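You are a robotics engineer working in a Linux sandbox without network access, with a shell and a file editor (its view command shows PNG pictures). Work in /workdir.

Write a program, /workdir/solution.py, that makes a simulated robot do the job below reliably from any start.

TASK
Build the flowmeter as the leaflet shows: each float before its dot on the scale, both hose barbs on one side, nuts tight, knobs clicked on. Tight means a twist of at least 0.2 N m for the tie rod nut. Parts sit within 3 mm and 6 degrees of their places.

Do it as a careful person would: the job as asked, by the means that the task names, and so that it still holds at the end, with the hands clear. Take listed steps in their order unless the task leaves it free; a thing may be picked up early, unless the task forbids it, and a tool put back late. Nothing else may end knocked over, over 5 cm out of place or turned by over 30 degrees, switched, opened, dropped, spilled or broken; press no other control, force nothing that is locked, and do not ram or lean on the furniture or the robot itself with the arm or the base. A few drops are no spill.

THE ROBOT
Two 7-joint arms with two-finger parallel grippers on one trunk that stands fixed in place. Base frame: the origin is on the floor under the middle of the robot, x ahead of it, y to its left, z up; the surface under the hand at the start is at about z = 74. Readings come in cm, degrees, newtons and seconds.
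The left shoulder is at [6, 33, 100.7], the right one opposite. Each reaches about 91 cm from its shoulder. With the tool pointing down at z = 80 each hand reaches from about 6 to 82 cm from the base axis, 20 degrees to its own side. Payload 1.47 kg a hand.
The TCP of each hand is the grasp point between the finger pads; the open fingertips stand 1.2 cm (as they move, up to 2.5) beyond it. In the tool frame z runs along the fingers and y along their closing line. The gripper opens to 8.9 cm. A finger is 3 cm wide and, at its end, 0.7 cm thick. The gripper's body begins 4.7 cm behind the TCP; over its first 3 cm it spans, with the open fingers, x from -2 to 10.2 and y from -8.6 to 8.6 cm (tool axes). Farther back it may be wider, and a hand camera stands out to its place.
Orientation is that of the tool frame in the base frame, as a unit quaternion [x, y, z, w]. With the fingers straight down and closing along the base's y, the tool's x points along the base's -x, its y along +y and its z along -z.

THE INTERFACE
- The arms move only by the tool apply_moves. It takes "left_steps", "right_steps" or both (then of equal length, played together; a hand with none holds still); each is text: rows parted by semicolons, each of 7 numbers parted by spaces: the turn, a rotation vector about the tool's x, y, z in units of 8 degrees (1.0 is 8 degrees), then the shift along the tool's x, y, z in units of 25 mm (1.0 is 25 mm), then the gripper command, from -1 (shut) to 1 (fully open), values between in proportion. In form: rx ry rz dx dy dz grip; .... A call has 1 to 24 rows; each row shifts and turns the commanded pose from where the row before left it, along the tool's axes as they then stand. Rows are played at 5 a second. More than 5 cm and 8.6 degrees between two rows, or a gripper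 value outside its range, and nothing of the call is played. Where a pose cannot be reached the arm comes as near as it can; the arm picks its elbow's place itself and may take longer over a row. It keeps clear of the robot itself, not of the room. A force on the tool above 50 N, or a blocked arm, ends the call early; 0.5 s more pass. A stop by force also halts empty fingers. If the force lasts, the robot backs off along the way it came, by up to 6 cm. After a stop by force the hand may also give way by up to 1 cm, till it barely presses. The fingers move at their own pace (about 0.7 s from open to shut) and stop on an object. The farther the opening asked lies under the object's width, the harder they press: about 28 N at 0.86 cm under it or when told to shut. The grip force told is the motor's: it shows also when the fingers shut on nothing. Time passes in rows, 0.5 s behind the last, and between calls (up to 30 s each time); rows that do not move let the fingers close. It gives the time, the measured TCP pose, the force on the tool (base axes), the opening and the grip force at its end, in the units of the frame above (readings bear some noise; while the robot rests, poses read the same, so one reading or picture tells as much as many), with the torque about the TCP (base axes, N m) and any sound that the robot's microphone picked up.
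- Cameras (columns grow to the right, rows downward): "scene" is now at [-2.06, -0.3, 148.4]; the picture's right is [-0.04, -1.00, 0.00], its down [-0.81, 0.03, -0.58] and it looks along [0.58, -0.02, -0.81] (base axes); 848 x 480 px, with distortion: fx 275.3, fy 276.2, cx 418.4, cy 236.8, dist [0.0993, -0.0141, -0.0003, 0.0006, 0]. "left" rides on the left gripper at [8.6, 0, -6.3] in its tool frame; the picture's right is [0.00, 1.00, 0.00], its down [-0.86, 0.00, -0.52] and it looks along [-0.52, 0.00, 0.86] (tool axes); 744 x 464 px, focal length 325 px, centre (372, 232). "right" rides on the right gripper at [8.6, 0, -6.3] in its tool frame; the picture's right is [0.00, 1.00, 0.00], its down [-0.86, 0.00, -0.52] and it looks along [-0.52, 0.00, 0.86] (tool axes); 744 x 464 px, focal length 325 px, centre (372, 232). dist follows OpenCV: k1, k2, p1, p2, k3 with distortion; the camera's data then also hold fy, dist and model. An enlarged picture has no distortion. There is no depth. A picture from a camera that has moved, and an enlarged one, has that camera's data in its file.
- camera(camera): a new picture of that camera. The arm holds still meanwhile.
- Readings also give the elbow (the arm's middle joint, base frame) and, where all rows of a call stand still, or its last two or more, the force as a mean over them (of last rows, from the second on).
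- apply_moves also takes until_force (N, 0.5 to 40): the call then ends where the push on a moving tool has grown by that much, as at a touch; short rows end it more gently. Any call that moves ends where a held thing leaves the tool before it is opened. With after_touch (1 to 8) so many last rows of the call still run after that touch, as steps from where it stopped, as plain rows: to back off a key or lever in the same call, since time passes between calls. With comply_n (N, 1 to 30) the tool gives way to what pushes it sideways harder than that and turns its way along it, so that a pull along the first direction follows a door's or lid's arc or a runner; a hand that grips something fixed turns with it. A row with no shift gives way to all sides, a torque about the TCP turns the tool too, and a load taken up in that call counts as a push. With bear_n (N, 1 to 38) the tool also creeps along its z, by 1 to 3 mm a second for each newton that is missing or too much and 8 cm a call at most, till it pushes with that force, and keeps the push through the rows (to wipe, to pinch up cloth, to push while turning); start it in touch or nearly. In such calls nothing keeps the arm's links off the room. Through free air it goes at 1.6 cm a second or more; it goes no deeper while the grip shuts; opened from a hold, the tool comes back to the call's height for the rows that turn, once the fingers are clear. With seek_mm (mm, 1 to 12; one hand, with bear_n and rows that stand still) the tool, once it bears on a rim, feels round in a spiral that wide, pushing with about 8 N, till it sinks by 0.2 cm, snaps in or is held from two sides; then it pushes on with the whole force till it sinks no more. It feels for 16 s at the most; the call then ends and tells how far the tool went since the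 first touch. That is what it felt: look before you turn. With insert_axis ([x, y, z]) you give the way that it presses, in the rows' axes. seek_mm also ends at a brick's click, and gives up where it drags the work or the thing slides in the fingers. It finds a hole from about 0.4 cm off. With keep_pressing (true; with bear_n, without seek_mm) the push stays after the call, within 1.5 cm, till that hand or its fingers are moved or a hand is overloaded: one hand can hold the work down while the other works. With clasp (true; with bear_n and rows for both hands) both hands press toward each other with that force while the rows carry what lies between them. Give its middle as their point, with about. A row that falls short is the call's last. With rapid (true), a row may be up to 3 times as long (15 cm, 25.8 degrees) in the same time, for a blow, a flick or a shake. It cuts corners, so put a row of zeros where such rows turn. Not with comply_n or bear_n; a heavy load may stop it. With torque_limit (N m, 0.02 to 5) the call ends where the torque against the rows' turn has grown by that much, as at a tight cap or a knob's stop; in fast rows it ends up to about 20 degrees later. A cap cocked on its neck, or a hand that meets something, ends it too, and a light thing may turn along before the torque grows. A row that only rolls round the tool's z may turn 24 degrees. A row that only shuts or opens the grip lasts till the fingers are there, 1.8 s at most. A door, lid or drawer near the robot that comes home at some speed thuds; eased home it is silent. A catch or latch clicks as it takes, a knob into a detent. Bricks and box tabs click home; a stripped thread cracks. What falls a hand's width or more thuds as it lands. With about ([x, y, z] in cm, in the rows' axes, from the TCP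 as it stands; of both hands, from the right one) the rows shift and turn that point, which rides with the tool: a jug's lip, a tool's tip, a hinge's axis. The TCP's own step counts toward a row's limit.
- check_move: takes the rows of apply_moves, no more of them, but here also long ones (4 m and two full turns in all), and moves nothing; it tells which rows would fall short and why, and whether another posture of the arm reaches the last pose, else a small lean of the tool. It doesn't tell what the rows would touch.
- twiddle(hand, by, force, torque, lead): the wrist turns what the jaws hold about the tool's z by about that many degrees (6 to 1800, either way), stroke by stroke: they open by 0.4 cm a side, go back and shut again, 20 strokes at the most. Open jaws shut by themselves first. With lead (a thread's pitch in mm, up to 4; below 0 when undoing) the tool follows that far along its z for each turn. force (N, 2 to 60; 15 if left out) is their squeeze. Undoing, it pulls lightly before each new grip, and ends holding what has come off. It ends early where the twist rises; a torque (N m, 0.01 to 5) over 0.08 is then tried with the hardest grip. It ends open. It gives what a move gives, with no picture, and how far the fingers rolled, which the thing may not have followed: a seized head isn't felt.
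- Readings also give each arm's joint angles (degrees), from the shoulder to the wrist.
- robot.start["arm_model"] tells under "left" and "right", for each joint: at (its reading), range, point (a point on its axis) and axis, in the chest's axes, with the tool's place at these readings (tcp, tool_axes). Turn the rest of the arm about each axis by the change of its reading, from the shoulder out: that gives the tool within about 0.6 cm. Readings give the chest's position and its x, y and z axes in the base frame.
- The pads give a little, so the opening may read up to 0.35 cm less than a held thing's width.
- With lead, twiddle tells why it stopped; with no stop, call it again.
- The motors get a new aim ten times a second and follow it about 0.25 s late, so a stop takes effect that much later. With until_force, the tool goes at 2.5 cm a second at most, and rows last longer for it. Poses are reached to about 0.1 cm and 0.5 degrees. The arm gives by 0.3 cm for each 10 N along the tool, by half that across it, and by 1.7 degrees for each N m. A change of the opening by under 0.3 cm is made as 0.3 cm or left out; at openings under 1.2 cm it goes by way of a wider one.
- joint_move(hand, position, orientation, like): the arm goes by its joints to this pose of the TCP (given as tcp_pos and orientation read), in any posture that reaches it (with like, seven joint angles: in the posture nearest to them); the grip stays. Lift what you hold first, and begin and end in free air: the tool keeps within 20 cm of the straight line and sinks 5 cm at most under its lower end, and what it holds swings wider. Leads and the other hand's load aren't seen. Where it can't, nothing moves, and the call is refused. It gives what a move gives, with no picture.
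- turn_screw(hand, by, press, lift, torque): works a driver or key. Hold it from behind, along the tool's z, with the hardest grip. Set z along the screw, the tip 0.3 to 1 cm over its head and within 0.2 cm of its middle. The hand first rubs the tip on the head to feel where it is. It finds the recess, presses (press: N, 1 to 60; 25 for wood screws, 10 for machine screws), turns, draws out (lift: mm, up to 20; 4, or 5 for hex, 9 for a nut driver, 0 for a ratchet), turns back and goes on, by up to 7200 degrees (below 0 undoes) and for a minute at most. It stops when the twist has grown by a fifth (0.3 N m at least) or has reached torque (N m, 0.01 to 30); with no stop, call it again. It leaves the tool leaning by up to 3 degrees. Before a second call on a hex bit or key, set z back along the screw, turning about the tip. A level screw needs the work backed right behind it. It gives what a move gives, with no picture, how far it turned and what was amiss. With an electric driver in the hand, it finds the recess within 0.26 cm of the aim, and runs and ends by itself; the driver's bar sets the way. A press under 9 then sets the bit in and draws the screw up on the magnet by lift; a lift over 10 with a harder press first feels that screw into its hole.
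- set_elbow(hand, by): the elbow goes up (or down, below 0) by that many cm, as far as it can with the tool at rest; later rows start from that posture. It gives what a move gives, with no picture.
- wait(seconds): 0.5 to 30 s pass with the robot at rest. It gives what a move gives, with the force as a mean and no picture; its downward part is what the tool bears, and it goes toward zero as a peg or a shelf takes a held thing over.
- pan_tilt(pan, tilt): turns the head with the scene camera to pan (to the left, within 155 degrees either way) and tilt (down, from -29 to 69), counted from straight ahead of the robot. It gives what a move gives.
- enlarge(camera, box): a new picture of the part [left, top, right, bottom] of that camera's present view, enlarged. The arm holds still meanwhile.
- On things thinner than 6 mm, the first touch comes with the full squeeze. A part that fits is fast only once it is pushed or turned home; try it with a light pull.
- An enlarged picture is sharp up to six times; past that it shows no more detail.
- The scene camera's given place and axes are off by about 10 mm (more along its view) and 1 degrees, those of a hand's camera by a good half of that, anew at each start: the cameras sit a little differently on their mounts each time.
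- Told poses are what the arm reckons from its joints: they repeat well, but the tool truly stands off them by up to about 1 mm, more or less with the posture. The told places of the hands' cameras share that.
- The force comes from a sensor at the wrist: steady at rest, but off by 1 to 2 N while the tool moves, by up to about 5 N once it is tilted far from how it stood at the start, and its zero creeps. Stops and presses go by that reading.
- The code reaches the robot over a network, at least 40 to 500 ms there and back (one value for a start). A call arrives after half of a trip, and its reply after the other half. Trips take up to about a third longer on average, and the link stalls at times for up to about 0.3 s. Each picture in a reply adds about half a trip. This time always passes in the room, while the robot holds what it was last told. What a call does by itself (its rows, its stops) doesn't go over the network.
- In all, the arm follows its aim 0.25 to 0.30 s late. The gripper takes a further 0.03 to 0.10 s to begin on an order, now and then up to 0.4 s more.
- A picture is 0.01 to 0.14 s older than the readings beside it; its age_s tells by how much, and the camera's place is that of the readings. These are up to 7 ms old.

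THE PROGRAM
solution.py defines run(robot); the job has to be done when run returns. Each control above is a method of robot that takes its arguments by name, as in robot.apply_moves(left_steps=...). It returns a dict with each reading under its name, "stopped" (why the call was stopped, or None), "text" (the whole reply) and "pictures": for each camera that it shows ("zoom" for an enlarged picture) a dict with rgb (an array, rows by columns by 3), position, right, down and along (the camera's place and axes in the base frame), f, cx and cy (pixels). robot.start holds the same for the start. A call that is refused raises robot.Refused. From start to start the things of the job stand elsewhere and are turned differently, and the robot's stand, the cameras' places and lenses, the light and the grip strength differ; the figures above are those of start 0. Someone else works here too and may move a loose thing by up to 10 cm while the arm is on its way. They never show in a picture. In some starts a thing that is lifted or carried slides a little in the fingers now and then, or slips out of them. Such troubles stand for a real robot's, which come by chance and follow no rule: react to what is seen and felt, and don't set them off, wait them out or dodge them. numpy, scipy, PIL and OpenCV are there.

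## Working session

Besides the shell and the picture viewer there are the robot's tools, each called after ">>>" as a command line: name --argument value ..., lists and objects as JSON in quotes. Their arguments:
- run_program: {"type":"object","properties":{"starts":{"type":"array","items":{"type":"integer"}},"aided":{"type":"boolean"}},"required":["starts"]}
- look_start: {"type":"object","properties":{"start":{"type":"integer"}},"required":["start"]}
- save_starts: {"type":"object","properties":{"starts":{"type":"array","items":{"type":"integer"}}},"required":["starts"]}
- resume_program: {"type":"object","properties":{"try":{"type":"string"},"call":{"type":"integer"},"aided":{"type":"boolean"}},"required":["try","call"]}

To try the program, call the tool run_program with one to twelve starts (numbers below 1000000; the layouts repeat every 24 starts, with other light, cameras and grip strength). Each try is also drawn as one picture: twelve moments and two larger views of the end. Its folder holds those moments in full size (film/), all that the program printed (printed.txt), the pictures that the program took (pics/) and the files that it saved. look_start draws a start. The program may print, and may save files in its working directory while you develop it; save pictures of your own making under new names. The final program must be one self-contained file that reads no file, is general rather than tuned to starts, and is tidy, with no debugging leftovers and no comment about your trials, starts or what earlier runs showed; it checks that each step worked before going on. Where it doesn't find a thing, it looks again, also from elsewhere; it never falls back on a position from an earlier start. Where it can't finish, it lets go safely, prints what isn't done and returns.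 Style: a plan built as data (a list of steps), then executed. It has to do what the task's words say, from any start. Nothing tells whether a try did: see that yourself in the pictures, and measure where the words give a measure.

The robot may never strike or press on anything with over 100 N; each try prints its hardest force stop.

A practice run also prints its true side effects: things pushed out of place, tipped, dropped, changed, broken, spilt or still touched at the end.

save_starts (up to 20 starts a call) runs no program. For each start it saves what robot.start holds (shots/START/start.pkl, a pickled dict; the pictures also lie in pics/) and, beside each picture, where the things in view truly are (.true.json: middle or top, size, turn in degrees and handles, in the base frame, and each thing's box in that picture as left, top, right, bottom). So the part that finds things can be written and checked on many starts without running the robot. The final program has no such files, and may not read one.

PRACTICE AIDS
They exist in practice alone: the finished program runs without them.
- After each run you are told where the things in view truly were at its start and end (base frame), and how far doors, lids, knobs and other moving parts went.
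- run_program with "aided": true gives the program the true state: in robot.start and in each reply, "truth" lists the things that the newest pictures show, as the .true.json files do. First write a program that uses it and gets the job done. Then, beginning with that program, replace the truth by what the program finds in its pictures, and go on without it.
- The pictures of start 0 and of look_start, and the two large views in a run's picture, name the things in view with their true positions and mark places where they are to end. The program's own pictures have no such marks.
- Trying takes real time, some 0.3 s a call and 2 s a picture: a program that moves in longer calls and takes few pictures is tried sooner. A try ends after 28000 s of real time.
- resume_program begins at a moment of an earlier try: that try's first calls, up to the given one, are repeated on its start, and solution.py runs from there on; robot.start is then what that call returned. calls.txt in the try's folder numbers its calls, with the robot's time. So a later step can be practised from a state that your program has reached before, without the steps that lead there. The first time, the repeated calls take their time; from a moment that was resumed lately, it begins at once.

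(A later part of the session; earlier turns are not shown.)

```bash
cd /workdir && cat src/04*
```

```text
# ---------------------------------------------------------------- finding things

CELL = 0.75
GROUND_SHAPE = (220, 320)
GROUND = grid(CELL * np.arange(GROUND_SHAPE[0]) - 35, CELL * np.arange(GROUND_SHAPE[1]) - 120, [TABLE])
FLAT_DOUBT = np.array([1.0, 1.0, 0, 0, 0, 3.0])


def placed(things):
    return [(thing.kind.shape, thing.pose) for thing in things]


class Relief:
    """A map of the height of the highest of some points within a margin."""
    STEP = CELL / 3

    def __init__(self, cloud, margin):
        self.heights = np.full(3 * np.array(GROUND_SHAPE), TABLE, np.float32)
        np.maximum.at(self.heights, self.cells(cloud), cloud[:, 2])
        self.heights = cv2.dilate(self.heights, disc(2 * margin / self.STEP))

    def cells(self, points):
        return tuple(np.clip((points[..., k] - GROUND[0, k]) / self.STEP + 0.5, 0, size - 1).astype(int)
                     for k, size in enumerate(self.heights.shape))

    def at(self, points):
        return self.heights[self.cells(points)]

    def lift(self, poses, points):
        """How far each pose must rise to bring all of the points that ride with it above the map."""
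        points = carry(poses, points)
        return (self.at(points) - points[..., 2]).max(1)


def likely_poses(views, kind, cells, count):
    """Poses on the given cells of the ground at which the colours best suit a large thing."""
    headings = np.arange(0, 360 / len(kind.headings), 6)
    scores = np.ones((len(headings), len(cells)))
    for points, colours in kind.patches:
        heights, layer = np.unique(points[:, 2], return_inverse=True)
        seen = np.array([[view.lookup(view.colours, GROUND + height * Z) for height in heights] for view in views])
        shares = ((((seen & colours) > 0).sum(0) + 0.12) / ((seen > 0).sum(0) + 0.3)).astype(np.float32)
        for score, heading in zip(scores, headings):
            steps = np.round(carry(turn(Z, heading), points) / CELL).astype(int)
            offsets = layer * len(GROUND) + steps[:, 0] * GROUND_SHAPE[1] + steps[:, 1]
            score *= np.take(shares, cells + offsets[:, None], mode="clip").mean(0)
    poses = []
    for _ in range(count):
        way, cell = np.unravel_index(np.argmax(scores), scores.shape)
        poses.append(flat(*GROUND[cells[cell]], headings[way]))
        near = np.linalg.norm(GROUND[cells] - GROUND[cells[cell]], axis=1) < 2.5
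        scores[np.ix_(np.abs(wrap(headings - headings[way])) < 20, near)] = 0
    return poses


def showing(views, kind, pose):
    """In how many of the views, in shares, a thing shows the colour that tells which way round it stands."""
    points, colours = kind.tell
    return sum(((view.lookup(view.picture.colours, carry(pose, points)) & colours) > 0).mean() for view in views)


def without_glare(colours):
    """The colours, with the white patches that shine on brass counted as gold."""
    count, labels = cv2.connectedComponents((colours == WHITE).astype(np.uint8))
    grown = cv2.dilate(labels.astype(np.float32), np.ones((9, 9))).astype(int)
    ring = (grown > 0) & (labels == 0)
    gold = (colours == GOLD) * (1 + 5 * binary_fill_holes(labels))
    golden = np.bincount(grown[ring], gold[ring], count) / (np.bincount(grown[ring], minlength=count) + 1)
    return np.where(golden[labels] > 0.3, GOLD, colours).astype(np.uint8)


def blobs(view):
    """The small round parts that stand out from the table, each as (thing standing upright, pixels of its hull)."""
    found, colours = [], without_glare(view.colours)
    grain = int(max(1, 0.12 * view.scale(view.at_height(view.size / 2, TABLE))))
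    for colour in (GREEN, BLUE, RED, GOLD, NEUTRAL):
        mask = cv2.morphologyEx(((colours & colour) > 0).astype(np.uint8), cv2.MORPH_OPEN, disc(2), iterations=grain)
        for contour in cv2.findContours(mask, cv2.RETR_EXTERNAL, cv2.CHAIN_APPROX_SIMPLE)[0]:
            hull = cv2.convexHull(contour)
            moments = cv2.moments(hull)
            if moments["m00"] < 10:
                continue
            pixel = np.array([moments["m10"], moments["m01"]]) / moments["m00"]
            brightness = view.picture.tint[cv2.fillConvexPoly(np.zeros_like(mask), hull, 1) > 0, 2].mean()
            hue = colour if colour != NEUTRAL else WHITE if brightness > view.picture.table[2] - 0.25 else DARK
            things = [Thing(kind, frame(view.at_height(pixel, TABLE + kind.shape.middle[2]) - kind.shape.middle))
                      for kind in SMALL if kind.colour == hue]
            area = moments["m00"] + cv2.arcLength(hull, True) / 2
            misfits = [np.log(area / cv2.contourArea(cv2.convexHull(view.project(
                carry(thing.pose, thing.kind.shape.hulls[0])).astype(np.float32)))) for thing in things]
            best = int(np.argmin(np.abs(misfits)))
            thing, scale = things[best], view.scale(things[best].middle)
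            if not -0.9 < misfits[best] < 0.9 or scale < 3.5:
                continue
            rim = np.vstack([segment(a, b, 2)[0] for a, b in zip(hull[:, 0], np.roll(hull[:, 0], 1, 0))])
            ring = view.at_height(rim + unit(rim - pixel) * (2 + 0.6 * scale), TABLE)
            sharp = view.nearest_edges(rim, unit(rim - pixel), 3)[1].mean()
            if (view.lookup(view.colours, ring) == TAN).mean() > 0.55 and sharp > 0.35:
                found.append((thing, hull))
                blank = pixel + (hull[:, 0] - pixel) * 1.2 + unit(hull[:, 0] - pixel) * 2
                cv2.fillConvexPoly(colours, np.round(blank).astype(np.int32), 0)
    return found


def resting(kind, stance, x, y, heading=0.0):
    """The pose of a round part that stands (0), lies (90) or stands on its head (180) with its middle over x, y."""
    height = kind.shape.high[0] if stance == 90 else kind.shape.middle[2]
    return flat(x, y, TABLE + height, heading) @ turn(Y, stance) @ frame(-kind.shape.middle)


def stance_of(pose):
    return 90 * round(angle_between(pose[:3, 2], Z) / 90)


def examine(view, thing, hull):
    """Which part a blob in a close view is, and how it rests. Gives the kind and the fit, or two Nones."""
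    blob = cv2.fillConvexPoly(np.zeros(view.size[::-1], np.uint8), hull, 1) > 0
    pixel, results = view.project(thing.middle), []

    def overlap(kind, pose):
        covered = view.silhouette([(kind.shape, pose)])
        return (covered & blob).sum() / (covered | blob).sum()

    for kind in (kind for kind in SMALL if kind.colour == thing.kind.colour):
        for stance, odds in ((0, 0.03), (180, 0.0), (90, -0.03)):
            spot = view.at_height(pixel, carry(resting(kind, stance, 0, 0), kind.shape.middle)[2])[:2]
            guesses = [resting(kind, stance, *spot, heading) for heading in range(0, 360 if stance == 90 else 1, 20)]
            guess = max(guesses, key=lambda pose: overlap(kind, pose))
            if overlap(kind, guess) < 0.35:
                continue
            pivot = frame(carry(guess, kind.shape.middle))
            for flip in (0, 180) if stance == 90 else (0,):
                start = pivot @ turn(Z, flip) @ inverse(pivot) @ guess
                found = fit([view], kind.shape, start, (0.6, 0.6, 0, 0, 0, 16 * (stance == 90)),
                            (0, 0, 0.08, 0, 0, 0), pivot, tries=2)
                results.append((found.merit + 0.4 * overlap(kind, found.pose) + odds, kind, found))
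    return max(results, key=lambda result: result[0], default=(0, None, None))[1:]


def tinted(view, colour, scale, decoys):
    """The pixels of that colour that no decoy covers. Dark ones are those that are darker than their surroundings."""
    picture = view.picture
    mask = without_glare(picture.classify(1.4 if colour == BLUE else 1.0)) == colour
    if colour == DARK:
        hollow = cv2.morphologyEx(picture.tint[..., 2].copy(), cv2.MORPH_BLACKHAT, np.ones((int(3.2 * scale),) * 2))
        mask = (picture.colours & NEUTRAL > 0) & (hollow > 0.4)
    mask = (mask & ~view.silhouette(view.screens + decoys, round(0.25 * scale))).astype(np.uint8)
    return cv2.morphologyEx(mask, cv2.MORPH_OPEN, disc(1.3 * scale)) if colour == DARK else mask


def crossing(views, colour, decoys, points):
    """The one of the points at which all the views show that colour, or None."""
    sure = np.ones(len(points))
    for view in views:
        scale = np.median(view.scale(points))
        sure *= view.lookup(cv2.GaussianBlur(tinted(view, colour, scale, decoys).astype(np.float32), (0, 0),
                                             0.7 * scale), points)
    log("crossing", sure.max() ** (1 / len(views)), points[np.argmax(sure)])  # DEV
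    return points[np.argmax(sure)] if sure.max() > 0.04 ** len(views) else None


def tumbles(step):
    """Turns that point the z axis every way, about that many degrees apart."""
    return np.array([turn(Z, heading) @ turn(Y, tilt) for tilt in spaced(0, 180, step)
                     for heading in spaced(0, 360, step / (np.sin(np.radians(tilt)) + 1e-3))[1:]])


def fit_fallen(views, kind, point):
    """The pose of a round part that has its beacon near the point and may lie any way."""
    shape, step = kind.shape, 23 if kind.colour else 5

    def foot(poses):
        return carry(poses, shape.cloud)[..., 2].min(-1) - TABLE

    def anyhow(guess):
        found = fit(views, shape, guess, (0.25, 0.25, 0.25, 0.6 * step, 0.6 * step, 0), tries=1)
        return replace(found, support=found.support - max(0, -foot(found.pose) - 0.1))

    def on_table(guess):
        stance, middle = stance_of(guess), carry(guess, shape.middle)
        guess = resting(kind, stance, *middle[:2], heading_of(guess[:3, 2]))
        found = fit(views, shape, guess, (0.6, 0.6, 0, 0, 0, 10 * (stance == 90)), (0, 0, 0.08, 0, 0, 0),
                    frame(carry(guess, shape.middle)), tries=2)
        return replace(found, support=found.support + 0.05)

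    poses = frame(point) @ tumbles(step) @ shift(z=-kind.beacon[1])
    if kind.tell:
        poses = poses[foot(poses) > min(-1.2, foot(poses).max() - 0.1)]
        band = np.array([[showing(views, kind, pose @ shift(z=z)) for z in (-1.3, 0, 1.3)] for pose in poses])
        poses = poses[np.argsort(band @ (0.5, -1, 0.5))[:120]]
    motions = nudges(grid(*[spaced(-0.6, 0.6, 0.3)] * 3, [0], [0], [0]))
    scores = np.array([sum(edge_scores(view, shape, pose, motions, round(0.15 * view.scale(point))) for view in views)
                       for pose in poses])
    guesses = [poses[index] @ motions[np.argmax(scores[index])] for index in np.argsort(-scores.max(1))[:7]]
    fits = sorted(map(anyhow, guesses), key=lambda found: -found.support)[:2]
    fits += [anyhow(found.pose @ shift(z=shape.high[2]) @ turn(X, 180)) for found in fits]
    fits += [on_table(found.pose) for found in fits if foot(found.pose) < 0.7]
    log("fallen", kind.name, *[(round(f.support, 2), round(angle_between(f.pose[:3, 2], Z))) for f in fits])  # DEV
    best = max(fits, key=lambda found: found.merit)
    axis, tilt = best.pose[:3, 2], angle_between(best.pose[:3, 2], Z)
    tilt = 180 * round(tilt / 180) if abs(tilt - 90) > 90 - 0.3 * step else tilt
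    middle = flat(*carry(best.pose, shape.middle), heading_of(axis))
    return replace(best, pose=middle @ turn(Y, tilt) @ frame(-shape.middle))


def straight_edges(view, near):
    """The straight edges that a view shows around a point, each as the rays to its two ends."""
    lines = cv2.createLineSegmentDetector(quant=1.0).detect(cv2.cvtColor(view.picture.rgb, cv2.COLOR_RGB2GRAY))[0]
    ends = np.zeros((0, 2, 2)) if lines is None else lines.reshape(-1, 2, 2)
    middles = view.at_height(ends.mean(1), TABLE + 4)
    keep = ((np.linalg.norm(ends[:, 0] - ends[:, 1], axis=1) > 2.2 * view.scale(middles))
            & (np.linalg.norm((middles - near)[:, :2], axis=1) < 25) & (view.lookup(view.colours, middles) > 0))
    return view.at_height(ends[keep], TABLE) - view.eye


def edges_in_space(views, near):
    """The straight edges that two of the views agree on, each as its two ends."""
    def meeting(eye, rays, other_eye, normals):
        return eye + rays * ((normals @ (other_eye - eye))[:, None] / np.einsum("nij,nj->ni", rays, normals))[..., None]

    found = []
    for (eye, rays), (other_eye, others) in combinations([(view.eye, straight_edges(view, near)) for view in views], 2):
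        normals, other_normals = (unit(np.cross(pairs[:, 0], pairs[:, 1])) for pairs in (rays, others))
        a, b = np.nonzero(np.abs(normals @ other_normals.T) < 0.99)
        ends = np.stack([meeting(eye, rays[a], other_eye, other_normals[b]),
                         meeting(other_eye, others[b], eye, normals[a])], axis=1)
        way = unit(ends[:, 0, 1] - ends[:, 0, 0])
        marks = np.sort(np.einsum("nkij,nj->nki", ends - ends[:, :1, :1], way), axis=2)
        shared = np.column_stack([marks[..., 0].max(1), marks[..., 1].min(1)])
        keep = (shared[:, 1] - shared[:, 0] > 2.2) & (np.abs(ends[..., 2] - TABLE - 9).max((1, 2)) < 9.6)
        found.append((ends[:, 0, :1] + shared[..., None] * way[:, None])[keep])
    return np.concatenate(found)


def line_scores(views, ends):
    """How well the views show each of these straight edges."""
    points, scores = ends[..., :1, :] + spaced(0.05, 0.95, 0.13)[:, None] * np.diff(ends, axis=-2), []
    for view in views:
        pixels = view.project(points)
        way = np.round(heading_of(pixels[..., -1:, :] - pixels[..., :1, :]) / 22.5 + 4).astype(int) % 8
        pixels = np.round(pixels).astype(int)
        inside = view.inside(pixels)
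        strength = view.picture.edge_maps(2)[way, pixels[..., 1] * inside, pixels[..., 0] * inside]
        scores.append((strength * inside).mean(-1, dtype=float))
    return np.mean(scores, axis=0)


def tumbled_poses(views, kind, near, known):
    """Poses near a point that lay an edge of a plate or block along an edge in the views, the likeliest first."""
    box, edges, scored = kind.shape.solids[0], edges_in_space(views, near), []
    corners = grid(*zip(box.low, box.high))
    outline = np.array([corners[[a, a | bit]] for a in range(8) for bit in (1, 2, 4) if not a & bit])
    outline = outline[np.linalg.norm(outline[:, 0] - outline[:, 1], axis=1) > 1].reshape(-1, 3)
    edges = edges[known.distance(edges).max(1) > 0.6]
    lengths = np.linalg.norm(edges[:, 0] - edges[:, 1], axis=1)
    for index in np.argsort(-line_scores(views, edges) ** 3 * lengths)[:80]:
        way, spare = edges[index, 1] - edges[index, 0], abs(box.high[0] - lengths[index] / 2) + 0.3
        along = flat(*edges[index].mean(0), heading_of(way)) @ turn(Y, angle_between(way, Z) - 90)
        poses = along @ nudges(grid(spaced(-spare, spare, 0.4), [0], [0], range(-180, 180, 4), [0], [0]))
        poses = np.concatenate([poses @ turn(Z, flip) @ frame(-box.low * (0, 1, 1)) for flip in (0, 180)])
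        poses = poses[carry(poses, corners)[..., 2].min(1) > TABLE - 0.7]
        if len(poses):
            scores = line_scores(views, carry(poses, outline).reshape(len(poses), -1, 2, 3)).mean(1)
            scores -= 0.005 * np.linalg.norm((carry(poses, [kind.shape.middle])[:, 0] - near)[:, :2], axis=1)
            scored.append((scores.max(), poses[np.argmax(scores)]))
    poses, middles = [], [np.zeros(3)]
    for _, pose in sorted(scored, key=lambda entry: -entry[0]):
        cloud = carry(pose, kind.shape.cloud)
        gap = min(known.distance(cloud).min(), cloud[:, 2].min() - TABLE)
        if abs(gap) < 1 and np.linalg.norm(middles - cloud.mean(0), axis=1).min() > 0.8:
            poses.append(pose)
            middles.append(cloud.mean(0))
    return poses


def variants(kind, pose):
    """The poses that put the box of a plate or block in much the same place."""
    box = kind.shape.solids[0]
    middle, size = (box.low + box.high) / 2, box.high - box.low
    return [pose @ frame(middle, rotation) @ frame(-middle) for rotation in Rotation.create_group("O").as_matrix()
            if np.abs(np.abs(rotation) @ size - size).max() < 1]


def fit_tumbled(views, kind, last, others):
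    """The pose of a plate or block that may lie any way near its last pose, among other things. None if none shows.

    Of poses that look alike, the one counts that the thing has come to by the shortest way.
    """
    def refined(guess, tries=1):
        return fit(clear, kind.shape, guess, (0.3, 0.3, 0.3, 3, 2, 2), tries=tries)

    def likelihood(found):
        facing = [view for view in views if kind.tell and carry(inverse(found.pose), view.eye)[1] < -3 or kind is BLOCK]
        shown = showing(facing, kind, found.pose) - 0.2 * len(facing) if facing else 0
        swung = angle_between(found.pose[:3, 0], last[:3, 0])
        return found.merit + 0.2 * shown - 0.002 * swung - np.dot(apart(last, found.pose), (0.002, 0.0005))

    near, clear = carry(last, kind.shape.middle), [view.behind(others) for view in views]
    guesses = tumbled_poses(views, kind, near, joined(others))[:6]
    if not guesses:
        return None
    fits = list(map(refined, guesses))
    log("tumbled", *[(round(float(f.support), 2), f.tested, carry(f.pose, kind.shape.middle)) for f in fits])  # DEV
    best = max(fits, key=lambda found: found.merit)
    for _ in range(2):
        best = max(map(refined, variants(kind, refined(best.pose, 4).pose)), key=likelihood)
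    return prefer(best, refined(best.pose, 4), 0)


class Bench:
    """What is known of the table and of the things on it."""

    def __init__(self):
        self.things = []
        self.bare = np.zeros(len(GROUND), bool)
        self.rim = np.array([[0, 0, 1e3]])
        self.dots = {}  # for each column, the float that the scale's dot asks for
        self.last = {}  # for each kind, the pose in which one was last lost sight of

    def one(self, kind):
        return next((thing for thing in self.things if thing.kind is kind), None)

    def loose(self, kind):
        return [thing for thing in self.things if thing.kind is kind and not thing.seat
                and not any(other.lost for other in (thing, thing.on) if other)]

    def count(self, kind):
        return len(self.loose(kind)) + sum(thing.kind is kind for thing in self.things if thing.seat)

    def occupant(self, seat):
        return next((thing for thing in self.things if thing.seat and thing.seat.place == seat.place), None)

    def forget(self, *things):
        self.last.update({thing.kind: thing.pose for thing in things})
        self.things = [thing for thing in self.things if thing not in things]

    def riders(self, thing):
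        return [other for other in self.things if other.on is thing]

    def near(self, point):
        return [thing for thing in self.things if np.linalg.norm(thing.middle - point) < 25 + thing.kind.shape.radius]

    def small_at(self, point):
        return [thing for thing in self.things if thing.kind.colour and not thing.on
                and np.linalg.norm(thing.middle - point) < 1.6]

    def whole(self, thing):
        """The shape of a thing together with all that stands on it."""
        return joined([(shape, inverse(thing.pose) @ pose) for shape, pose in placed([thing, *self.riders(thing)])])

    def move(self, thing, pose):
        for rider in self.riders(thing):
            rider.pose = pose @ inverse(thing.pose) @ rider.pose
        thing.pose, thing.lost = pose, False

    def inland(self, points):
        """How far inside the table's rim each point lies."""
        return -(points[..., :2] @ self.rim[:, :2].T + self.rim[:, 2]).max(-1)

    def edge_at(self, point):
        """The nearest place on the rim, as a level pose whose x points outward."""
        side = self.rim[np.argmax(self.rim @ (*point[:2], 1))]
        return flat(*point[:2], TABLE, heading_of(side)) @ shift(self.inland(point))

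    def note_rim(self, view, edge):
        """Corrects the rim from a close view of a place on it. Tells how much farther out it is."""
        across = spaced(-4, 4, 0.1)
        seen = view.lookup(view.colours, carry(edge, grid(across, spaced(-9, 9, 1), [0]))).reshape(len(across), -1)
        usable = (seen > 0).all(0) & (seen[:10] == TAN).all(0) & (seen[-10:] != TAN).all(0)
        if usable.sum() < 4:
            self.update([view])
            raise Setback("the table's edge is not where it seemed")
        beyond = np.median(across[(seen[:, usable] == TAN).sum(0)])
        self.rim[self.rim[:, :2] @ edge[:2, 0] > 0.95, 2] -= beyond
        return beyond

    def cloud(self, without=()):
        return np.vstack([np.zeros((0, 3))] + [carry(thing.pose, thing.kind.shape.cloud)
                                               for thing in self.things if thing not in without])

    def update(self, views):
        """Takes in wide views of the table as it is now."""
        for view in views:
            self.bare |= (view.lookup(view.colours, GROUND) == TAN) & (view.scale(GROUND) > 3.5)
        solid = cv2.morphologyEx(self.bare.reshape(GROUND_SHAPE).astype(np.uint8), cv2.MORPH_OPEN, np.ones((5, 5)))
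        _, labels, stats, _ = cv2.connectedComponentsWithStats(solid)
        if len(stats) < 2:
            return
        self.rim = ConvexHull(GROUND[labels.ravel() == 1 + np.argmax(stats[1:, cv2.CC_STAT_AREA]), :2]).equations
        for kind in LARGE:
            self.locate(kind, views)
        for view in views:
            self.note_small(view)
        if self.loose(SCALE) and not self.dots:
            self.read_scale(self.one(SCALE), views)

    def read_scale(self, scale, views):
        seen = np.array([view.lookup(view.picture.colours, carry(scale.pose, DOTS + offset))
                         for view in views for offset in grid((-0.3, 0, 0.3), [0], (-0.3, 0, 0.3))])
        votes = np.array([(seen == kind.colour).sum(0) for kind in FLOATS])
        if votes.max(0).min() >= 4 and len(set(votes.argmax(0))) == len(FLOATS):
            self.dots = {x: FLOATS[index] for x, index in zip(COLUMNS, votes.argmax(0))}

    def locate(self, kind, views):
        """Confirms a large thing where it was, or else searches for it."""
        known = self.one(kind)
        if known and known.seat:
            return
        others = [thing for thing in self.things if not thing.kind.colour and not thing.lost
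                  and known not in (thing, thing.on or thing)]
        views = [view.behind(placed(others)) for view in views]
        full = [(kind.shape, np.eye(4))] + [(held.shape, pose) for held, pose in kind.holds]
        shape = self.whole(known) if known else joined(full)
        if known and not known.lost:
            found = fit(views, shape, known.pose, FLAT_DOUBT / 2, tries=1)
            if found.support > 0.5 and found.tested > 150:
                self.move(known, found.pose)
            if found.support > 0.4 or found.tested < 150:
                return
            known.lost = True
        fits = []
        for guess in likely_poses(views, kind, np.flatnonzero(self.inland(GROUND) > -3), 3):
            rough = fit(views, shape, guess, 1.5 * FLAT_DOUBT, tries=2)
            fits += [fit(views, shape, rough.pose @ turn(Z, heading), FLAT_DOUBT / 2, tries=1)
                     for heading in kind.headings[1:] if not kind.tell] + [rough]
            if max(found.support for found in fits) > 0.7:
                break
        found = max(fits, key=lambda found: found.support * min(1, found.tested / 150))
        lead = showing(views, kind, found.pose) - showing(views, kind, found.pose @ turn(Z, 180)) if kind.tell else 1
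        log("locate", kind.name, *fits, round(lead, 2))  # DEV
        if found.support < 0.5 or found.tested < 150 or abs(lead) < 0.45:
            return
        pose = found.pose @ turn(Z, 180 * (lead < 0))
        if known:
            self.move(known, pose)
        else:
            thing = Thing(kind, pose)
            self.things += [thing] + [Thing(held, pose @ place, thing) for held, place in kind.holds]

    def decoys(self, kind):
        """What is known and might be taken for a fallen part of that kind, as (shape, pose) pairs."""
        pairs = []
        for thing in self.things:
            solids = thing.kind.shape.solids
            if thing.kind in (BASE, RACK, STAND, BLOCK):
                solids = [solid for solid in solids if not isinstance(solid, Box)]
            doubtful = thing.kind.colour and not thing.seat and self.count(thing.kind) > STOCK[thing.kind]
            if solids and (thing.kind is kind or not doubtful):
                pairs.append((Shape(solids), thing.pose))
        return pairs

    def suspects(self, view, kind):
        """The points at which a wide view shows patches that may be fallen parts of that kind."""
        scale = view.scale(view.at_height(view.size / 2, TABLE))
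        mask = cv2.morphologyEx(tinted(view, kind.beacon[0], scale, self.decoys(kind)), cv2.MORPH_CLOSE, disc(scale / 2))
        _, _, stats, pixels = cv2.connectedComponentsWithStats(mask)
        relief, found = Relief(self.cloud(), 0.5), []
        for area, pixel in zip(stats[1:, cv2.CC_STAT_AREA], pixels[1:]):
            ray = np.array([view.at_height(pixel, height) for height in spaced(TABLE + 19, TABLE, 0.25)])
            point = ray[np.argmax(ray[:, 2] < relief.at(ray) + 1)]
            area /= view.scale(point) ** 2
            if (0.6 if kind.colour else 0.12) < area < 14 and self.inland(point) > 0:
                found.append(point)
        return found

    def add_fallen(self, kind, pose):
        """Notes a fallen part in place of whatever it has been taken for."""
        part = Thing(kind, pose, fallen=True)
        self.things = [thing for thing in self.things if thing.seat or not thing.kind.colour
                       or kind.shape.distance(carry(inverse(pose), thing.middle)) > 0.4]
        cloud = carry(pose, kind.shape.cloud)
        part.on = next((thing for thing in self.things if thing.kind in LARGE[1:] and not thing.on
                        and thing.kind.shape.distance(carry(inverse(thing.pose), cloud)).min() < 1), None)
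        self.things.append(part)
        return part

    def note_small(self, view):
        """Forgets the small parts whose places the view shows bare, and notes those that it shows. Gives its blobs."""
        view = view.behind(placed(thing for thing in self.things if not thing.kind.colour and not thing.lost))
        found = [(thing, hull) for thing, hull in blobs(view) if self.inland(thing.middle) > 0.5]
        for thing in [thing for thing in self.things if thing.kind.colour and not thing.on]:
            core = thing.middle + grid((-0.3, 0, 0.3), (-0.3, 0, 0.3), [0])
            if (view.lookup(view.colours, core) == TAN).all() and view.scale(thing.middle) > 3.5:
                self.forget(thing)
        noted = []
        for thing, hull in found:
            same = self.small_at(thing.middle)
            if not (same and same[0].kind.colour == thing.kind.colour
                    and (same[0].lost or np.linalg.norm(same[0].middle - thing.middle) < 0.6)):
                self.forget(*same)
                self.things.append(thing)
                same = [thing]
            noted.append((same[0], hull))
        return noted
```

```bash
cd /workdir && cat src/05*; sed -n 1,330p src/06*
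```

```text
# ---------------------------------------------------------------- the arm's joints

JOINT_MARGIN = 8.0
FULL_STRETCH = 63.5  # from the shoulder to the wrist
WRIST = 24.7         # from the wrist to the TCP


class Chain:
    """The joints of one arm. Postures are arrays of seven angles; all methods take many at once."""

    def __init__(self, model, chest):
        self.at, self.range = np.array(model["at"]), np.array(model["range"])
        self.points = carry(chest, model["point"])
        self.axes = unit(np.array(model["axis"]) @ chest[:3, :3].T)
        self.tool = chest @ frame(model["tcp"], Rotation.from_matrix(np.transpose(model["tool_axes"])).as_matrix())
        self.shoulder = self.points[0]
        self.cross = np.array([np.cross(np.eye(3), axis) for axis in self.axes])

    def forward(self, postures):
        """The tool's poses, and each joint's point and axis."""
        count = len(postures)
        rotation, offset = np.tile(np.eye(3), (count, 1, 1)), np.zeros((count, 3))
        points, axes = np.empty((count, 7, 3)), np.empty((count, 7, 3))
        angles = np.radians(postures - self.at)[..., None, None]
        sin, cos = np.sin(angles), np.cos(angles)
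        for k, cross in enumerate(self.cross):
            points[:, k], axes[:, k] = rotation @ self.points[k] + offset, rotation @ self.axes[k]
            rotation = rotation @ (np.eye(3) + sin[:, k] * cross + (1 - cos[:, k]) * cross @ cross)
            offset = points[:, k] - rotation @ self.points[k]
        poses = np.tile(np.eye(4), (count, 1, 1))
        poses[:, :3, :3], poses[:, :3, 3] = rotation, offset
        return poses @ self.tool, points, axes

    def solve(self, poses, seeds=None):
        """Postures with the elbow up for these poses, and the strain of each: infinite if it is out of reach."""
        poses = np.asarray(poses).reshape(-1, 4, 4)
        if seeds is None:
            away = poses[:, :3, 3] - 20 * poses[:, :3, 2] - self.shoulder
            postures = np.tile([0.0, 10.0, 0.0, 100.0, 0.0, 80.0, 0.0], (len(poses), 1))
            postures[:, 0] = np.degrees(np.arctan2(away[:, 1], away[:, 0])) * np.sign(self.axes[0, 2])
            tool, _, axes = self.forward(postures)
            wanted = poses[:, :3, 0]
            postures[:, 6] = np.degrees(np.arctan2((np.cross(tool[:, :3, 0], wanted) * axes[:, 6]).sum(1),
                                                   (tool[:, :3, 0] * wanted).sum(1)))
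        else:
            postures = np.array(np.broadcast_to(seeds, (len(poses), 7)), float)
        low, high = self.range[:, 0] + JOINT_MARGIN, self.range[:, 1] - JOINT_MARGIN
        most_roll = high[6] - 15 if seeds is None else np.maximum(high[6] - 15, np.abs(postures[:, 6]) + 3)
        for count in range(30):
            tool, points, axes = self.forward(postures)
            error = np.hstack([poses[:, :3, 3] - tool[:, :3, 3], 20 * np.radians(rotation_vector(
                poses[:, :3, :3] @ tool[:, :3, :3].transpose(0, 2, 1)))])
            size = np.linalg.norm(error, axis=1)
            if size.max() < 0.02 and count > 5:
                break
            slopes = np.concatenate([np.cross(axes, tool[:, None, :3, 3] - points), 20 * axes], axis=2)
            back = slopes @ np.linalg.inv(slopes.transpose(0, 2, 1) @ slopes + 2 * np.eye(6))
            pull = -np.radians(postures) * (0, 0, 0.6, 0, 0.15, 0, 0) * (count < 18 and seeds is None)
            wish = error * np.minimum(1, 15 / (size + 1e-9))[:, None] - np.einsum("nji,nj->ni", slopes, pull)
            postures += np.degrees(np.clip(np.einsum("nji,ni->nj", back, wish) + pull, -0.5, 0.5))
            postures[:, 6] = wrap(postures[:, 6])
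            postures[:, :6] = np.clip(postures[:, :6], low[:6], high[:6])
        stretch = np.linalg.norm(points[:, 4] - self.shoulder, axis=1)
        spare = np.minimum(postures - low, high - postures)
        strain = 2 * (np.maximum(stretch - 55, 0) / 8) ** 2 + (np.maximum(1 - spare[:, 3:] / 45, 0) ** 2).sum(1)
        reached = (size < 0.1) & (stretch < FULL_STRETCH) & (np.abs(postures[:, 6]) < most_roll)
        return postures, np.where(reached, strain + (postures[:, 4] / 90) ** 2, np.inf)


# ---------------------------------------------------------------- planning

SPINS = np.array([turn(Z, angle) for angle in range(0, 360, 15)])
LOOK_HEIGHT, ROD_LOOK_HEIGHT = 4.5, 7.0
SIDESTEPS = np.vstack([[0, 0]] + [circle(radius, 0, 100)[0][:, :2] for radius in (3, 6, 10, 15)])
LEDGES = np.array([0, 0.6, 1.2, 1.55])  # heights of the low edges that a fallen part may lie against
DRAGS = circle(2.8, 0, 100)[0]
BRINK = 1.8  # how far inside the rim the middle of a plate lies that is to be scooped up
SPREAD = 7.0  # the opening with which the fingertips slide and turn a plate
SQUARE = grid(*[spaced(-5.4, 5.4, 1.8)] * 2, [0])  # points under a lying plate
SLIDE_UNITS = np.array([1, 1, 1 / 7])  # what a cm along x or y and a degree count in a plate's way
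TRUNK = Box((-30, 20), (-52, 52), (0, 73.3))  # the part of the robot that carries the arms' columns
PAD_EDGE = np.vstack([grid(spaced(-1.57, 1.57, 0.3), [0], [0]), grid((-1.57, 1.57), [0], spaced(-3, 0, 0.3))])


@dataclass
class Goal:
    """A part is to be let go in one of these poses. It comes from above. The other fields are as for a Seat."""
    poses: np.ndarray
    level: float = TABLE
    rim: float = np.inf
    lean: float = 65.0
    firm: bool = True
    push: float = 3.0
    entry: float = 0.4  # how far it goes down after it meets what takes it
    slack: float = 1.0  # how much higher it may come to rest
    seat: Seat = None

    @property
    def hover(self):
        return self.entry + 2.2


@dataclass
class Transfer:
    """One hand takes a thing at the pose pick, carries it in the pose hold, and lets it go at the pose place."""
    cost: float
    arm: "Arm"
    thing: Thing
    hold: np.ndarray
    pick: np.ndarray
    place: np.ndarray
    goal: Goal


@dataclass
class Course:
    """A tow of the base: the rod's x, the bearing and the length. Things in the way must first leave the ground."""
    rod: float
    bearing: float
    length: float
    arm: "Arm"
    grip: np.ndarray
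    in_the_way: list
    ground: np.ndarray


@dataclass
class Stroke:
    """Fingertips bear on a thing in the pose start, and drag it through the motions."""
    arm: "Arm"
    start: np.ndarray
    opening: float
    motions: list


def slant(plate):
    """How far a plate's face is from upright."""
    return abs(angle_between(plate.pose[:3, 1], Z) - 90)


def lies_flat(thing):
    return thing.kind in PLATES and carry(thing.pose, thing.kind.shape.corners)[:, 2].max() < TABLE + 1


def spot_of(plate):
    """The place on the table under a lying plate's middle, as a level pose whose x points to the plate's top."""
    return flat(*plate.middle[:2], TABLE, heading_of(plate.pose[:3, 2]))


def place_of(spot, near=(0, 0, 0)):
    """A spot's x, y and heading, this within half a turn of that of the place near."""
    return np.append(spot[:2, 3], near[2] + wrap(heading_of(spot[:3, 0]) - near[2]))


def spots_at(places):
    return flats(np.insert(places[:, :2], 2, TABLE, axis=1), places[:, 2])


def laid(plate, spot):
    """The pose of a lying plate on that spot."""
    face_up = turn(Y, 90) @ turn(Z, 90 * np.sign(plate.pose[2, 1]))
    return spot @ shift(z=plate.kind.width / 2) @ face_up @ frame(-plate.kind.shape.middle)


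def scoop(plate, pick):
    """The opening, and two poses, that bring the fingers round the top of a fallen plate.

    On its further way to the pose pick the lower finger raises the plate, if that lies too flat to be held.
    """
    normal, top = pick[:3, 1] * np.sign(pick[2, 1]), plate.pose[:3, 2]
    raised = unit(top - normal * (top @ normal))
    steep = np.tan(np.radians(angle_between(raised, top)))
    under = frame(plate.kind.shape.high[2] * (top - raised) + 1.5 * steep * normal) @ pick
    return plate.kind.opening + 2.2 * steep, [frame(3.5 * raised) @ under, under]


def touching(point, height, pitches=(0, 15, -15, 30, -30)):
    """Poses of the fingertips that point down at that place."""
    return np.concatenate([shift(*point, height) @ SPINS @ turn(Y, 180 + pitch) for pitch in pitches])


def spun(kind, pose):
    """The poses that are the same to a part and leave the fingers' closing line level."""
    poses = pose @ SPINS if kind.round else pose[None]
    return poses[np.abs(poses[:, 2, 1]) < max(0.2, np.abs(poses[:, 2, 1]).min() + 0.01)]


def seat_goal(seat, base):
    entry = seat.mouth - seat.place[2] - seat.drop
    return Goal(spun(seat.kind, base @ shift(*seat.place) @ shift(z=seat.drop)), base[2, 3] + seat.level, seat.rim,
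                seat.lean, seat.firm, seat.push, entry, np.clip(0.45 * entry, 0.3, 0.45), seat)


def lean_of(poses):
    return np.degrees(np.arccos(np.clip(-poses[..., 2, 2], -1, 1)))


def alike(poses, pose, angle):
    """Which of the poses are near that pose and turned from it by less than the angle."""
    return ((np.linalg.norm(poses[:, :3, 3] - pose[:3, 3], axis=1) < 9)
            & (np.linalg.norm(rotation_vector(inverse(pose) @ poses), axis=1) < angle))


class Space:
    """The room that things, the table and the robot's trunk leave to an arm."""

    def __init__(self, bench, arms, without=()):
        self.bench, self.arms, self.things = bench, arms, bench.cloud(without)
        column, feet = cylinder(10, 62, 108).surface(2.5), [arm.chain.shoulder * (1, 1, 0) for arm in arms]
        neck = cylinder(4, 62, 150).surface(2.5) + np.mean(feet, axis=0) - 10 * X
        self.cloud = np.vstack([self.things, neck] + [column + foot for foot in feet])

    def gap(self, shape, pose, above=-np.inf, within=3.0):
        """How near a shape comes to anything that is higher than above."""
        points = self.cloud[(np.linalg.norm(self.cloud - carry(pose, shape.middle), axis=1) < shape.radius + within)
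                            & (self.cloud[:, 2] > above)]
        points = (points - pose[:3, 3]) @ pose[:3, :3]
        points = points[np.all((points > shape.low - within) & (points < shape.high + within), axis=1)]
        to_table = carry(pose, shape.corners)[:, 2].min() - TABLE if above < TABLE - 1 else within
        return min(shape.distance(points).min(initial=within), to_table)

    def arm_gap(self, chain, posture):
        """How near the forearm and the wrist come to things, to the other arm's column or to the table."""
        joints = chain.forward(posture[None])[1][0]
        centres = joints[4] + spaced(0, 1, 0.2)[:, None] * (joints[3] - joints[4])
        to_things = np.linalg.norm(self.things[::5, None] - centres, axis=2).min(initial=20)
        other, = (arm.chain.shoulder for arm in self.arms if arm.chain is not chain)
        to_column = np.linalg.norm((centres - other)[:, :2], axis=1).min()
        return min(to_things - 9, to_column - 21, centres[:, 2].min() - TABLE - 7)

    def at_work(self, pose, opening):
        """The hand's least gap where it comes straight down to work. The fingers may come close to what is below."""
        tips = carry(pose, fingers(opening).corners)[:, 2].min()
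        return min(self.gap(fingers(opening), pose, above=tips - 0.05), self.gap(BODY, pose) - 0.6)

    def under_way(self, pose, opening, load):
        """The least gap of the hand and of what it holds."""
        shapes = [(fingers(opening), pose), (BODY, pose)] + ([(load.kind.shape, pose @ load.pose)] if load else [])
        return min(self.gap(shape, at) for shape, at in shapes)

    def lets_scoop(self, plate, chain, posture, pick):
        """Whether the fingers can get round the top of a fallen plate. Beyond the rim they may go below the table."""
        opening, poses = scoop(plate, pick)
        postures, strain = chain.solve(poses, posture)
        jaws = fingers(round(opening, 1))
        points = carry(poses[1], np.vstack([jaws.cloud, BODY.corners]))
        return (np.isfinite(strain).all() and postures[:, 3].max() < 162 and TRUNK.distance(points).min() > 1.5
                and ((points[:, 2] > TABLE + 0.1) | (self.bench.inland(points) < -0.6)).all()
                and all(self.gap(jaws, pose, TABLE) > 0.05 and self.gap(BODY, pose, TABLE) > 2
                        for pose in (*poses, between(poses[1], pick, 0.5))))

    def sight(self, eye, focus):
        """A cost for things near a line of sight, and for a line that is nearly level."""
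        ray, offsets = unit(eye - focus), self.things - focus
        along = offsets @ ray
        amid = (along > 2.2) & (along < np.linalg.norm(eye - focus))
        miss = np.linalg.norm(offsets[amid] - along[amid, None] * ray, axis=1).min(initial=2.0)
        return (2 - miss) ** 2 + (max(0, angle_between(ray, Z) - 65) / 12) ** 2


@dataclass
class Site:
    """Where a hand is to work: its opening, from how much higher it looks first, at what, and an easy lean."""
    opening: float
    raised: float
    focus: np.ndarray
    easy_lean: float
    least_gap: float = 0.05
    plate: Thing = None  # the fallen plate that is to be taken there

    @classmethod
    def of_thing(cls, thing):
        return cls(thing.kind.release, LOOK_HEIGHT, carry(thing.pose, np.mean(thing.kind.zone) * Z), 35,
                   plate=thing if thing.fallen and thing.kind in PLATES else None)

    @classmethod
    def of_goal(cls, goal, kind):
        return cls(kind.release, goal.hover, goal.poses[0, :3, 3] + goal.entry * Z, 22)

    def rate(self, arm, poses, shunned):
        """Postures for these poses of the hand, and their costs. Poses near shunned ones cost more."""
        postures, costs = np.zeros((len(poses), 7)), np.full(len(poses), np.inf)
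        near = np.linalg.norm(carry(poses, [-WRIST * Z])[:, 0] - arm.chain.shoulder, axis=1) < FULL_STRETCH + 8
        if near.any():
            above, high = arm.chain.solve(shift(z=self.raised) @ poses[near])
            postures[near], low = arm.chain.solve(poses[near], above)
            costs[near] = (low + high) / 2
        costs += (lean_of(poses) / self.easy_lean) ** 2 + 0.15 * (lean_of(poses) > 3)
        costs += np.minimum(25 * np.abs(poses[:, 2, 1]), 6)
        costs += 0.002 * np.abs(postures[:, 6] - arm.posture[6]) + 0.6 * ~alike(poses, arm.aim, 5)
        return postures, costs + 2.0 * sum(alike(poses, pose, 35) for pose in shunned)

    def cheapest(self, space, arm, poses, postures, costs, bound):
        """The best of these poses once the hand's room and view are counted, as (cost, pose)."""
        best = (bound, None)
        for index in np.argsort(costs):
            if costs[index] >= best[0]:
                break
            gap, eye = space.at_work(poses[index], self.opening), (poses[index] @ MOUNT)[:3, 3] + self.raised * Z
            if gap < self.least_gap:
                continue
            cost = costs[index] + 2.5 * max(0, 1.2 - gap) ** 2 + space.sight(eye, self.focus)
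            if cost < best[0] and space.arm_gap(arm.chain, postures[index]) > 1.5 and (
                    not self.plate or space.lets_scoop(self.plate, arm.chain, postures[index], poses[index])):
                best = (cost, poses[index])
        return best


def best_hold(kind, pitch, aside, limits):
    """The hold with that pitch that gets the most of a part between the pads, aside of their middle, and that length.

    Each limit (the part's pose, level, rim) keeps the pads above that level within rim of the part's axis.
    """
    pitched = turn(Y, 180 + pitch)
    tips = grid(spaced(-1.6, 1.6, 0.08), [0], spaced(kind.zone[0] - 0.8, kind.zone[1] + 0.6, 0.05))
    edges = tips[:, None] + carry(pitched, PAD_EDGE)
    free = np.ones(len(tips), bool)
    for pose, level, rim in limits:
        free &= ((edges @ pose[2, :3] + pose[2, 3] > level + 0.17) | (np.abs(edges[..., 0]) > rim)).all(1)
    axis = (grid([0], [0], spaced(*kind.zone, 0.05)) - tips[:, None]) @ pitched[:3, :3]
    covered = (np.abs(axis[..., 0]) < 1.35) & (axis[..., 2] < -0.1) & (axis[..., 2] > -3.6)
    lengths = 0.05 * covered.sum(1) * free
    middles = (axis * covered[..., None]).sum(1) / np.maximum(covered.sum(1), 1)[:, None]
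    astray = (0.2 + abs(aside)) * np.abs(middles[:, 0] - aside)
    best = np.argmax(np.minimum(lengths, 1) + 0.3 * lengths - astray + 0.05 * middles[:, 2] - 2 * (lengths < 0.3))
    return inverse(frame(tips[best]) @ pitched @ shift(z=-fingertip(kind.width))), lengths[best]


def grips(thing, goal, floor=TABLE, aside=0):
    """The ways to hold a thing for a goal, each as (cost, hold, the hand's poses at the start, those at the goal)."""
    kind, starts = thing.kind, spun(thing.kind, thing.pose)
    if kind in PLATES:
        raising = -np.sign(thing.pose[2, 1]) * np.unique(np.maximum(slant(thing) - np.array([45, 60]), 0))
        starts = np.array([thing.pose @ turn(X, roll) for roll in (raising if thing.fallen else (0, -4.5, 4.5))])
    for flip, pitch in grid((0,) if kind.round else (0, 180), np.arange(-180, 180, 7.5)):
        facing = turn(Z, flip) @ turn(Y, 180 + pitch)
        begin, end = starts[lean_of(starts @ facing) < 65], goal.poses[lean_of(goal.poses @ facing) < goal.lean]
        if not len(begin) or not len(end):
            continue
        hold, length = best_hold(kind, pitch, aside, [(begin[0] @ turn(Z, flip), floor, np.inf),
                                                      (end[0] @ turn(Z, flip), goal.level, goal.rim)])
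        for offset in kind.offsets if length > 0.28 else ():
            held = hold @ turn(Z, flip) @ shift(-offset)
            if BODY.distance(carry(held, kind.shape.cloud)).min() > 0.5:
                cost = 2 * max(0, 1 - length) + 0.1 * abs(offset)
                yield cost, held, begin @ inverse(held), end @ inverse(held)


def plan_route(space, arm, goal, opening):
    """Legs, each a list of poses, that take the hand from where it is to the goal: up, across and down."""
    def gap(pose):
        return space.under_way(pose, opening, arm.load)

    def climb(pose, posture, height):
        """A pose at that height that is reached in a straight line, and its posture."""
        rise, need = max(0.0, height - pose[2, 3]), np.clip(gap(pose) - 0.35, 0.05, 1.2) if gap(pose) > 0.1 else -np.inf
        vias = np.array([shift(*offset, rise) @ pose for offset in SIDESTEPS])
        postures, strain = arm.chain.solve(vias, posture)
        for index in np.argsort(strain + np.linalg.norm(SIDESTEPS, axis=1) / 2)[:min(12, np.isfinite(strain).sum())]:
            shares = spaced(0, 1, 1.5 / (apart(pose, vias[index])[0] + 1e-3))[1:]
            if gap(vias[index]) > 2 and all(gap(between(pose, vias[index], share)) > need for share in shares):
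                return vias[index], postures[index]
        return None

    end, strain = arm.chain.solve(goal)
    if np.isinf(strain[0]):
        raise Setback("a pose is out of reach")
    lowest = max(goal[2, 3], arm.aim[2, 3]) if arm.load else TABLE + ROD_TOP + 5
    for height in lowest + np.array([0, 2, 4, 6, 8, 11, 14, 17, 21, 26]):
        up, down = climb(arm.aim, arm.posture, height), climb(goal, end[0], height)
        if not up or not down:
            continue
        postures = up[1] + spaced(0, 1, 3 / (np.abs(down[1] - up[1]).max() + 1))[1:, None] * (down[1] - up[1])
        across = list(arm.chain.forward(postures)[0])[:-1]
        if all(gap(pose) > 2 for pose in across) and all(space.arm_gap(arm.chain, q) > 2 for q in postures[::3]):
            return [[up[0]], across + [down[0]], [goal]]
    raise Setback("there is no free way for the hand")


def cheapest_way(spots, tolls, start, end):
    """A smooth line over some of the spots from start to end, along which the tolls add up to the least."""
    tree = cKDTree(spots)
    links = tree.sparse_distance_matrix(tree, 4.6 * CELL, output_type="coo_matrix")
    links.data *= tolls[links.row] + tolls[links.col]
    first, last = tree.query([start, end])[1]
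    way, onward = [first], dijkstra(links, indices=last, return_predecessors=True)[1]
    while onward[way[-1]] >= 0:
        way.append(onward[way[-1]])
    corners = np.vstack([start, spots[way[1:-1]], end])
    marks = np.append(0, np.cumsum(np.linalg.norm(np.diff(corners, axis=0), axis=1)))
    line = np.column_stack([np.interp(np.linspace(0, marks[-1], 100), marks, values) for values in corners.T])
    padded = np.pad(line, ((99, 99), (0, 0)), "reflect", reflect_type="odd")
    return gaussian_filter1d(padded, 150 / max(marks[-1], 6), axis=0)[99:-99]


def low_route(space, arm, goal):
    """Legs that carry a load low and over bare table, where it takes least harm if it slips. None if there are none."""
```

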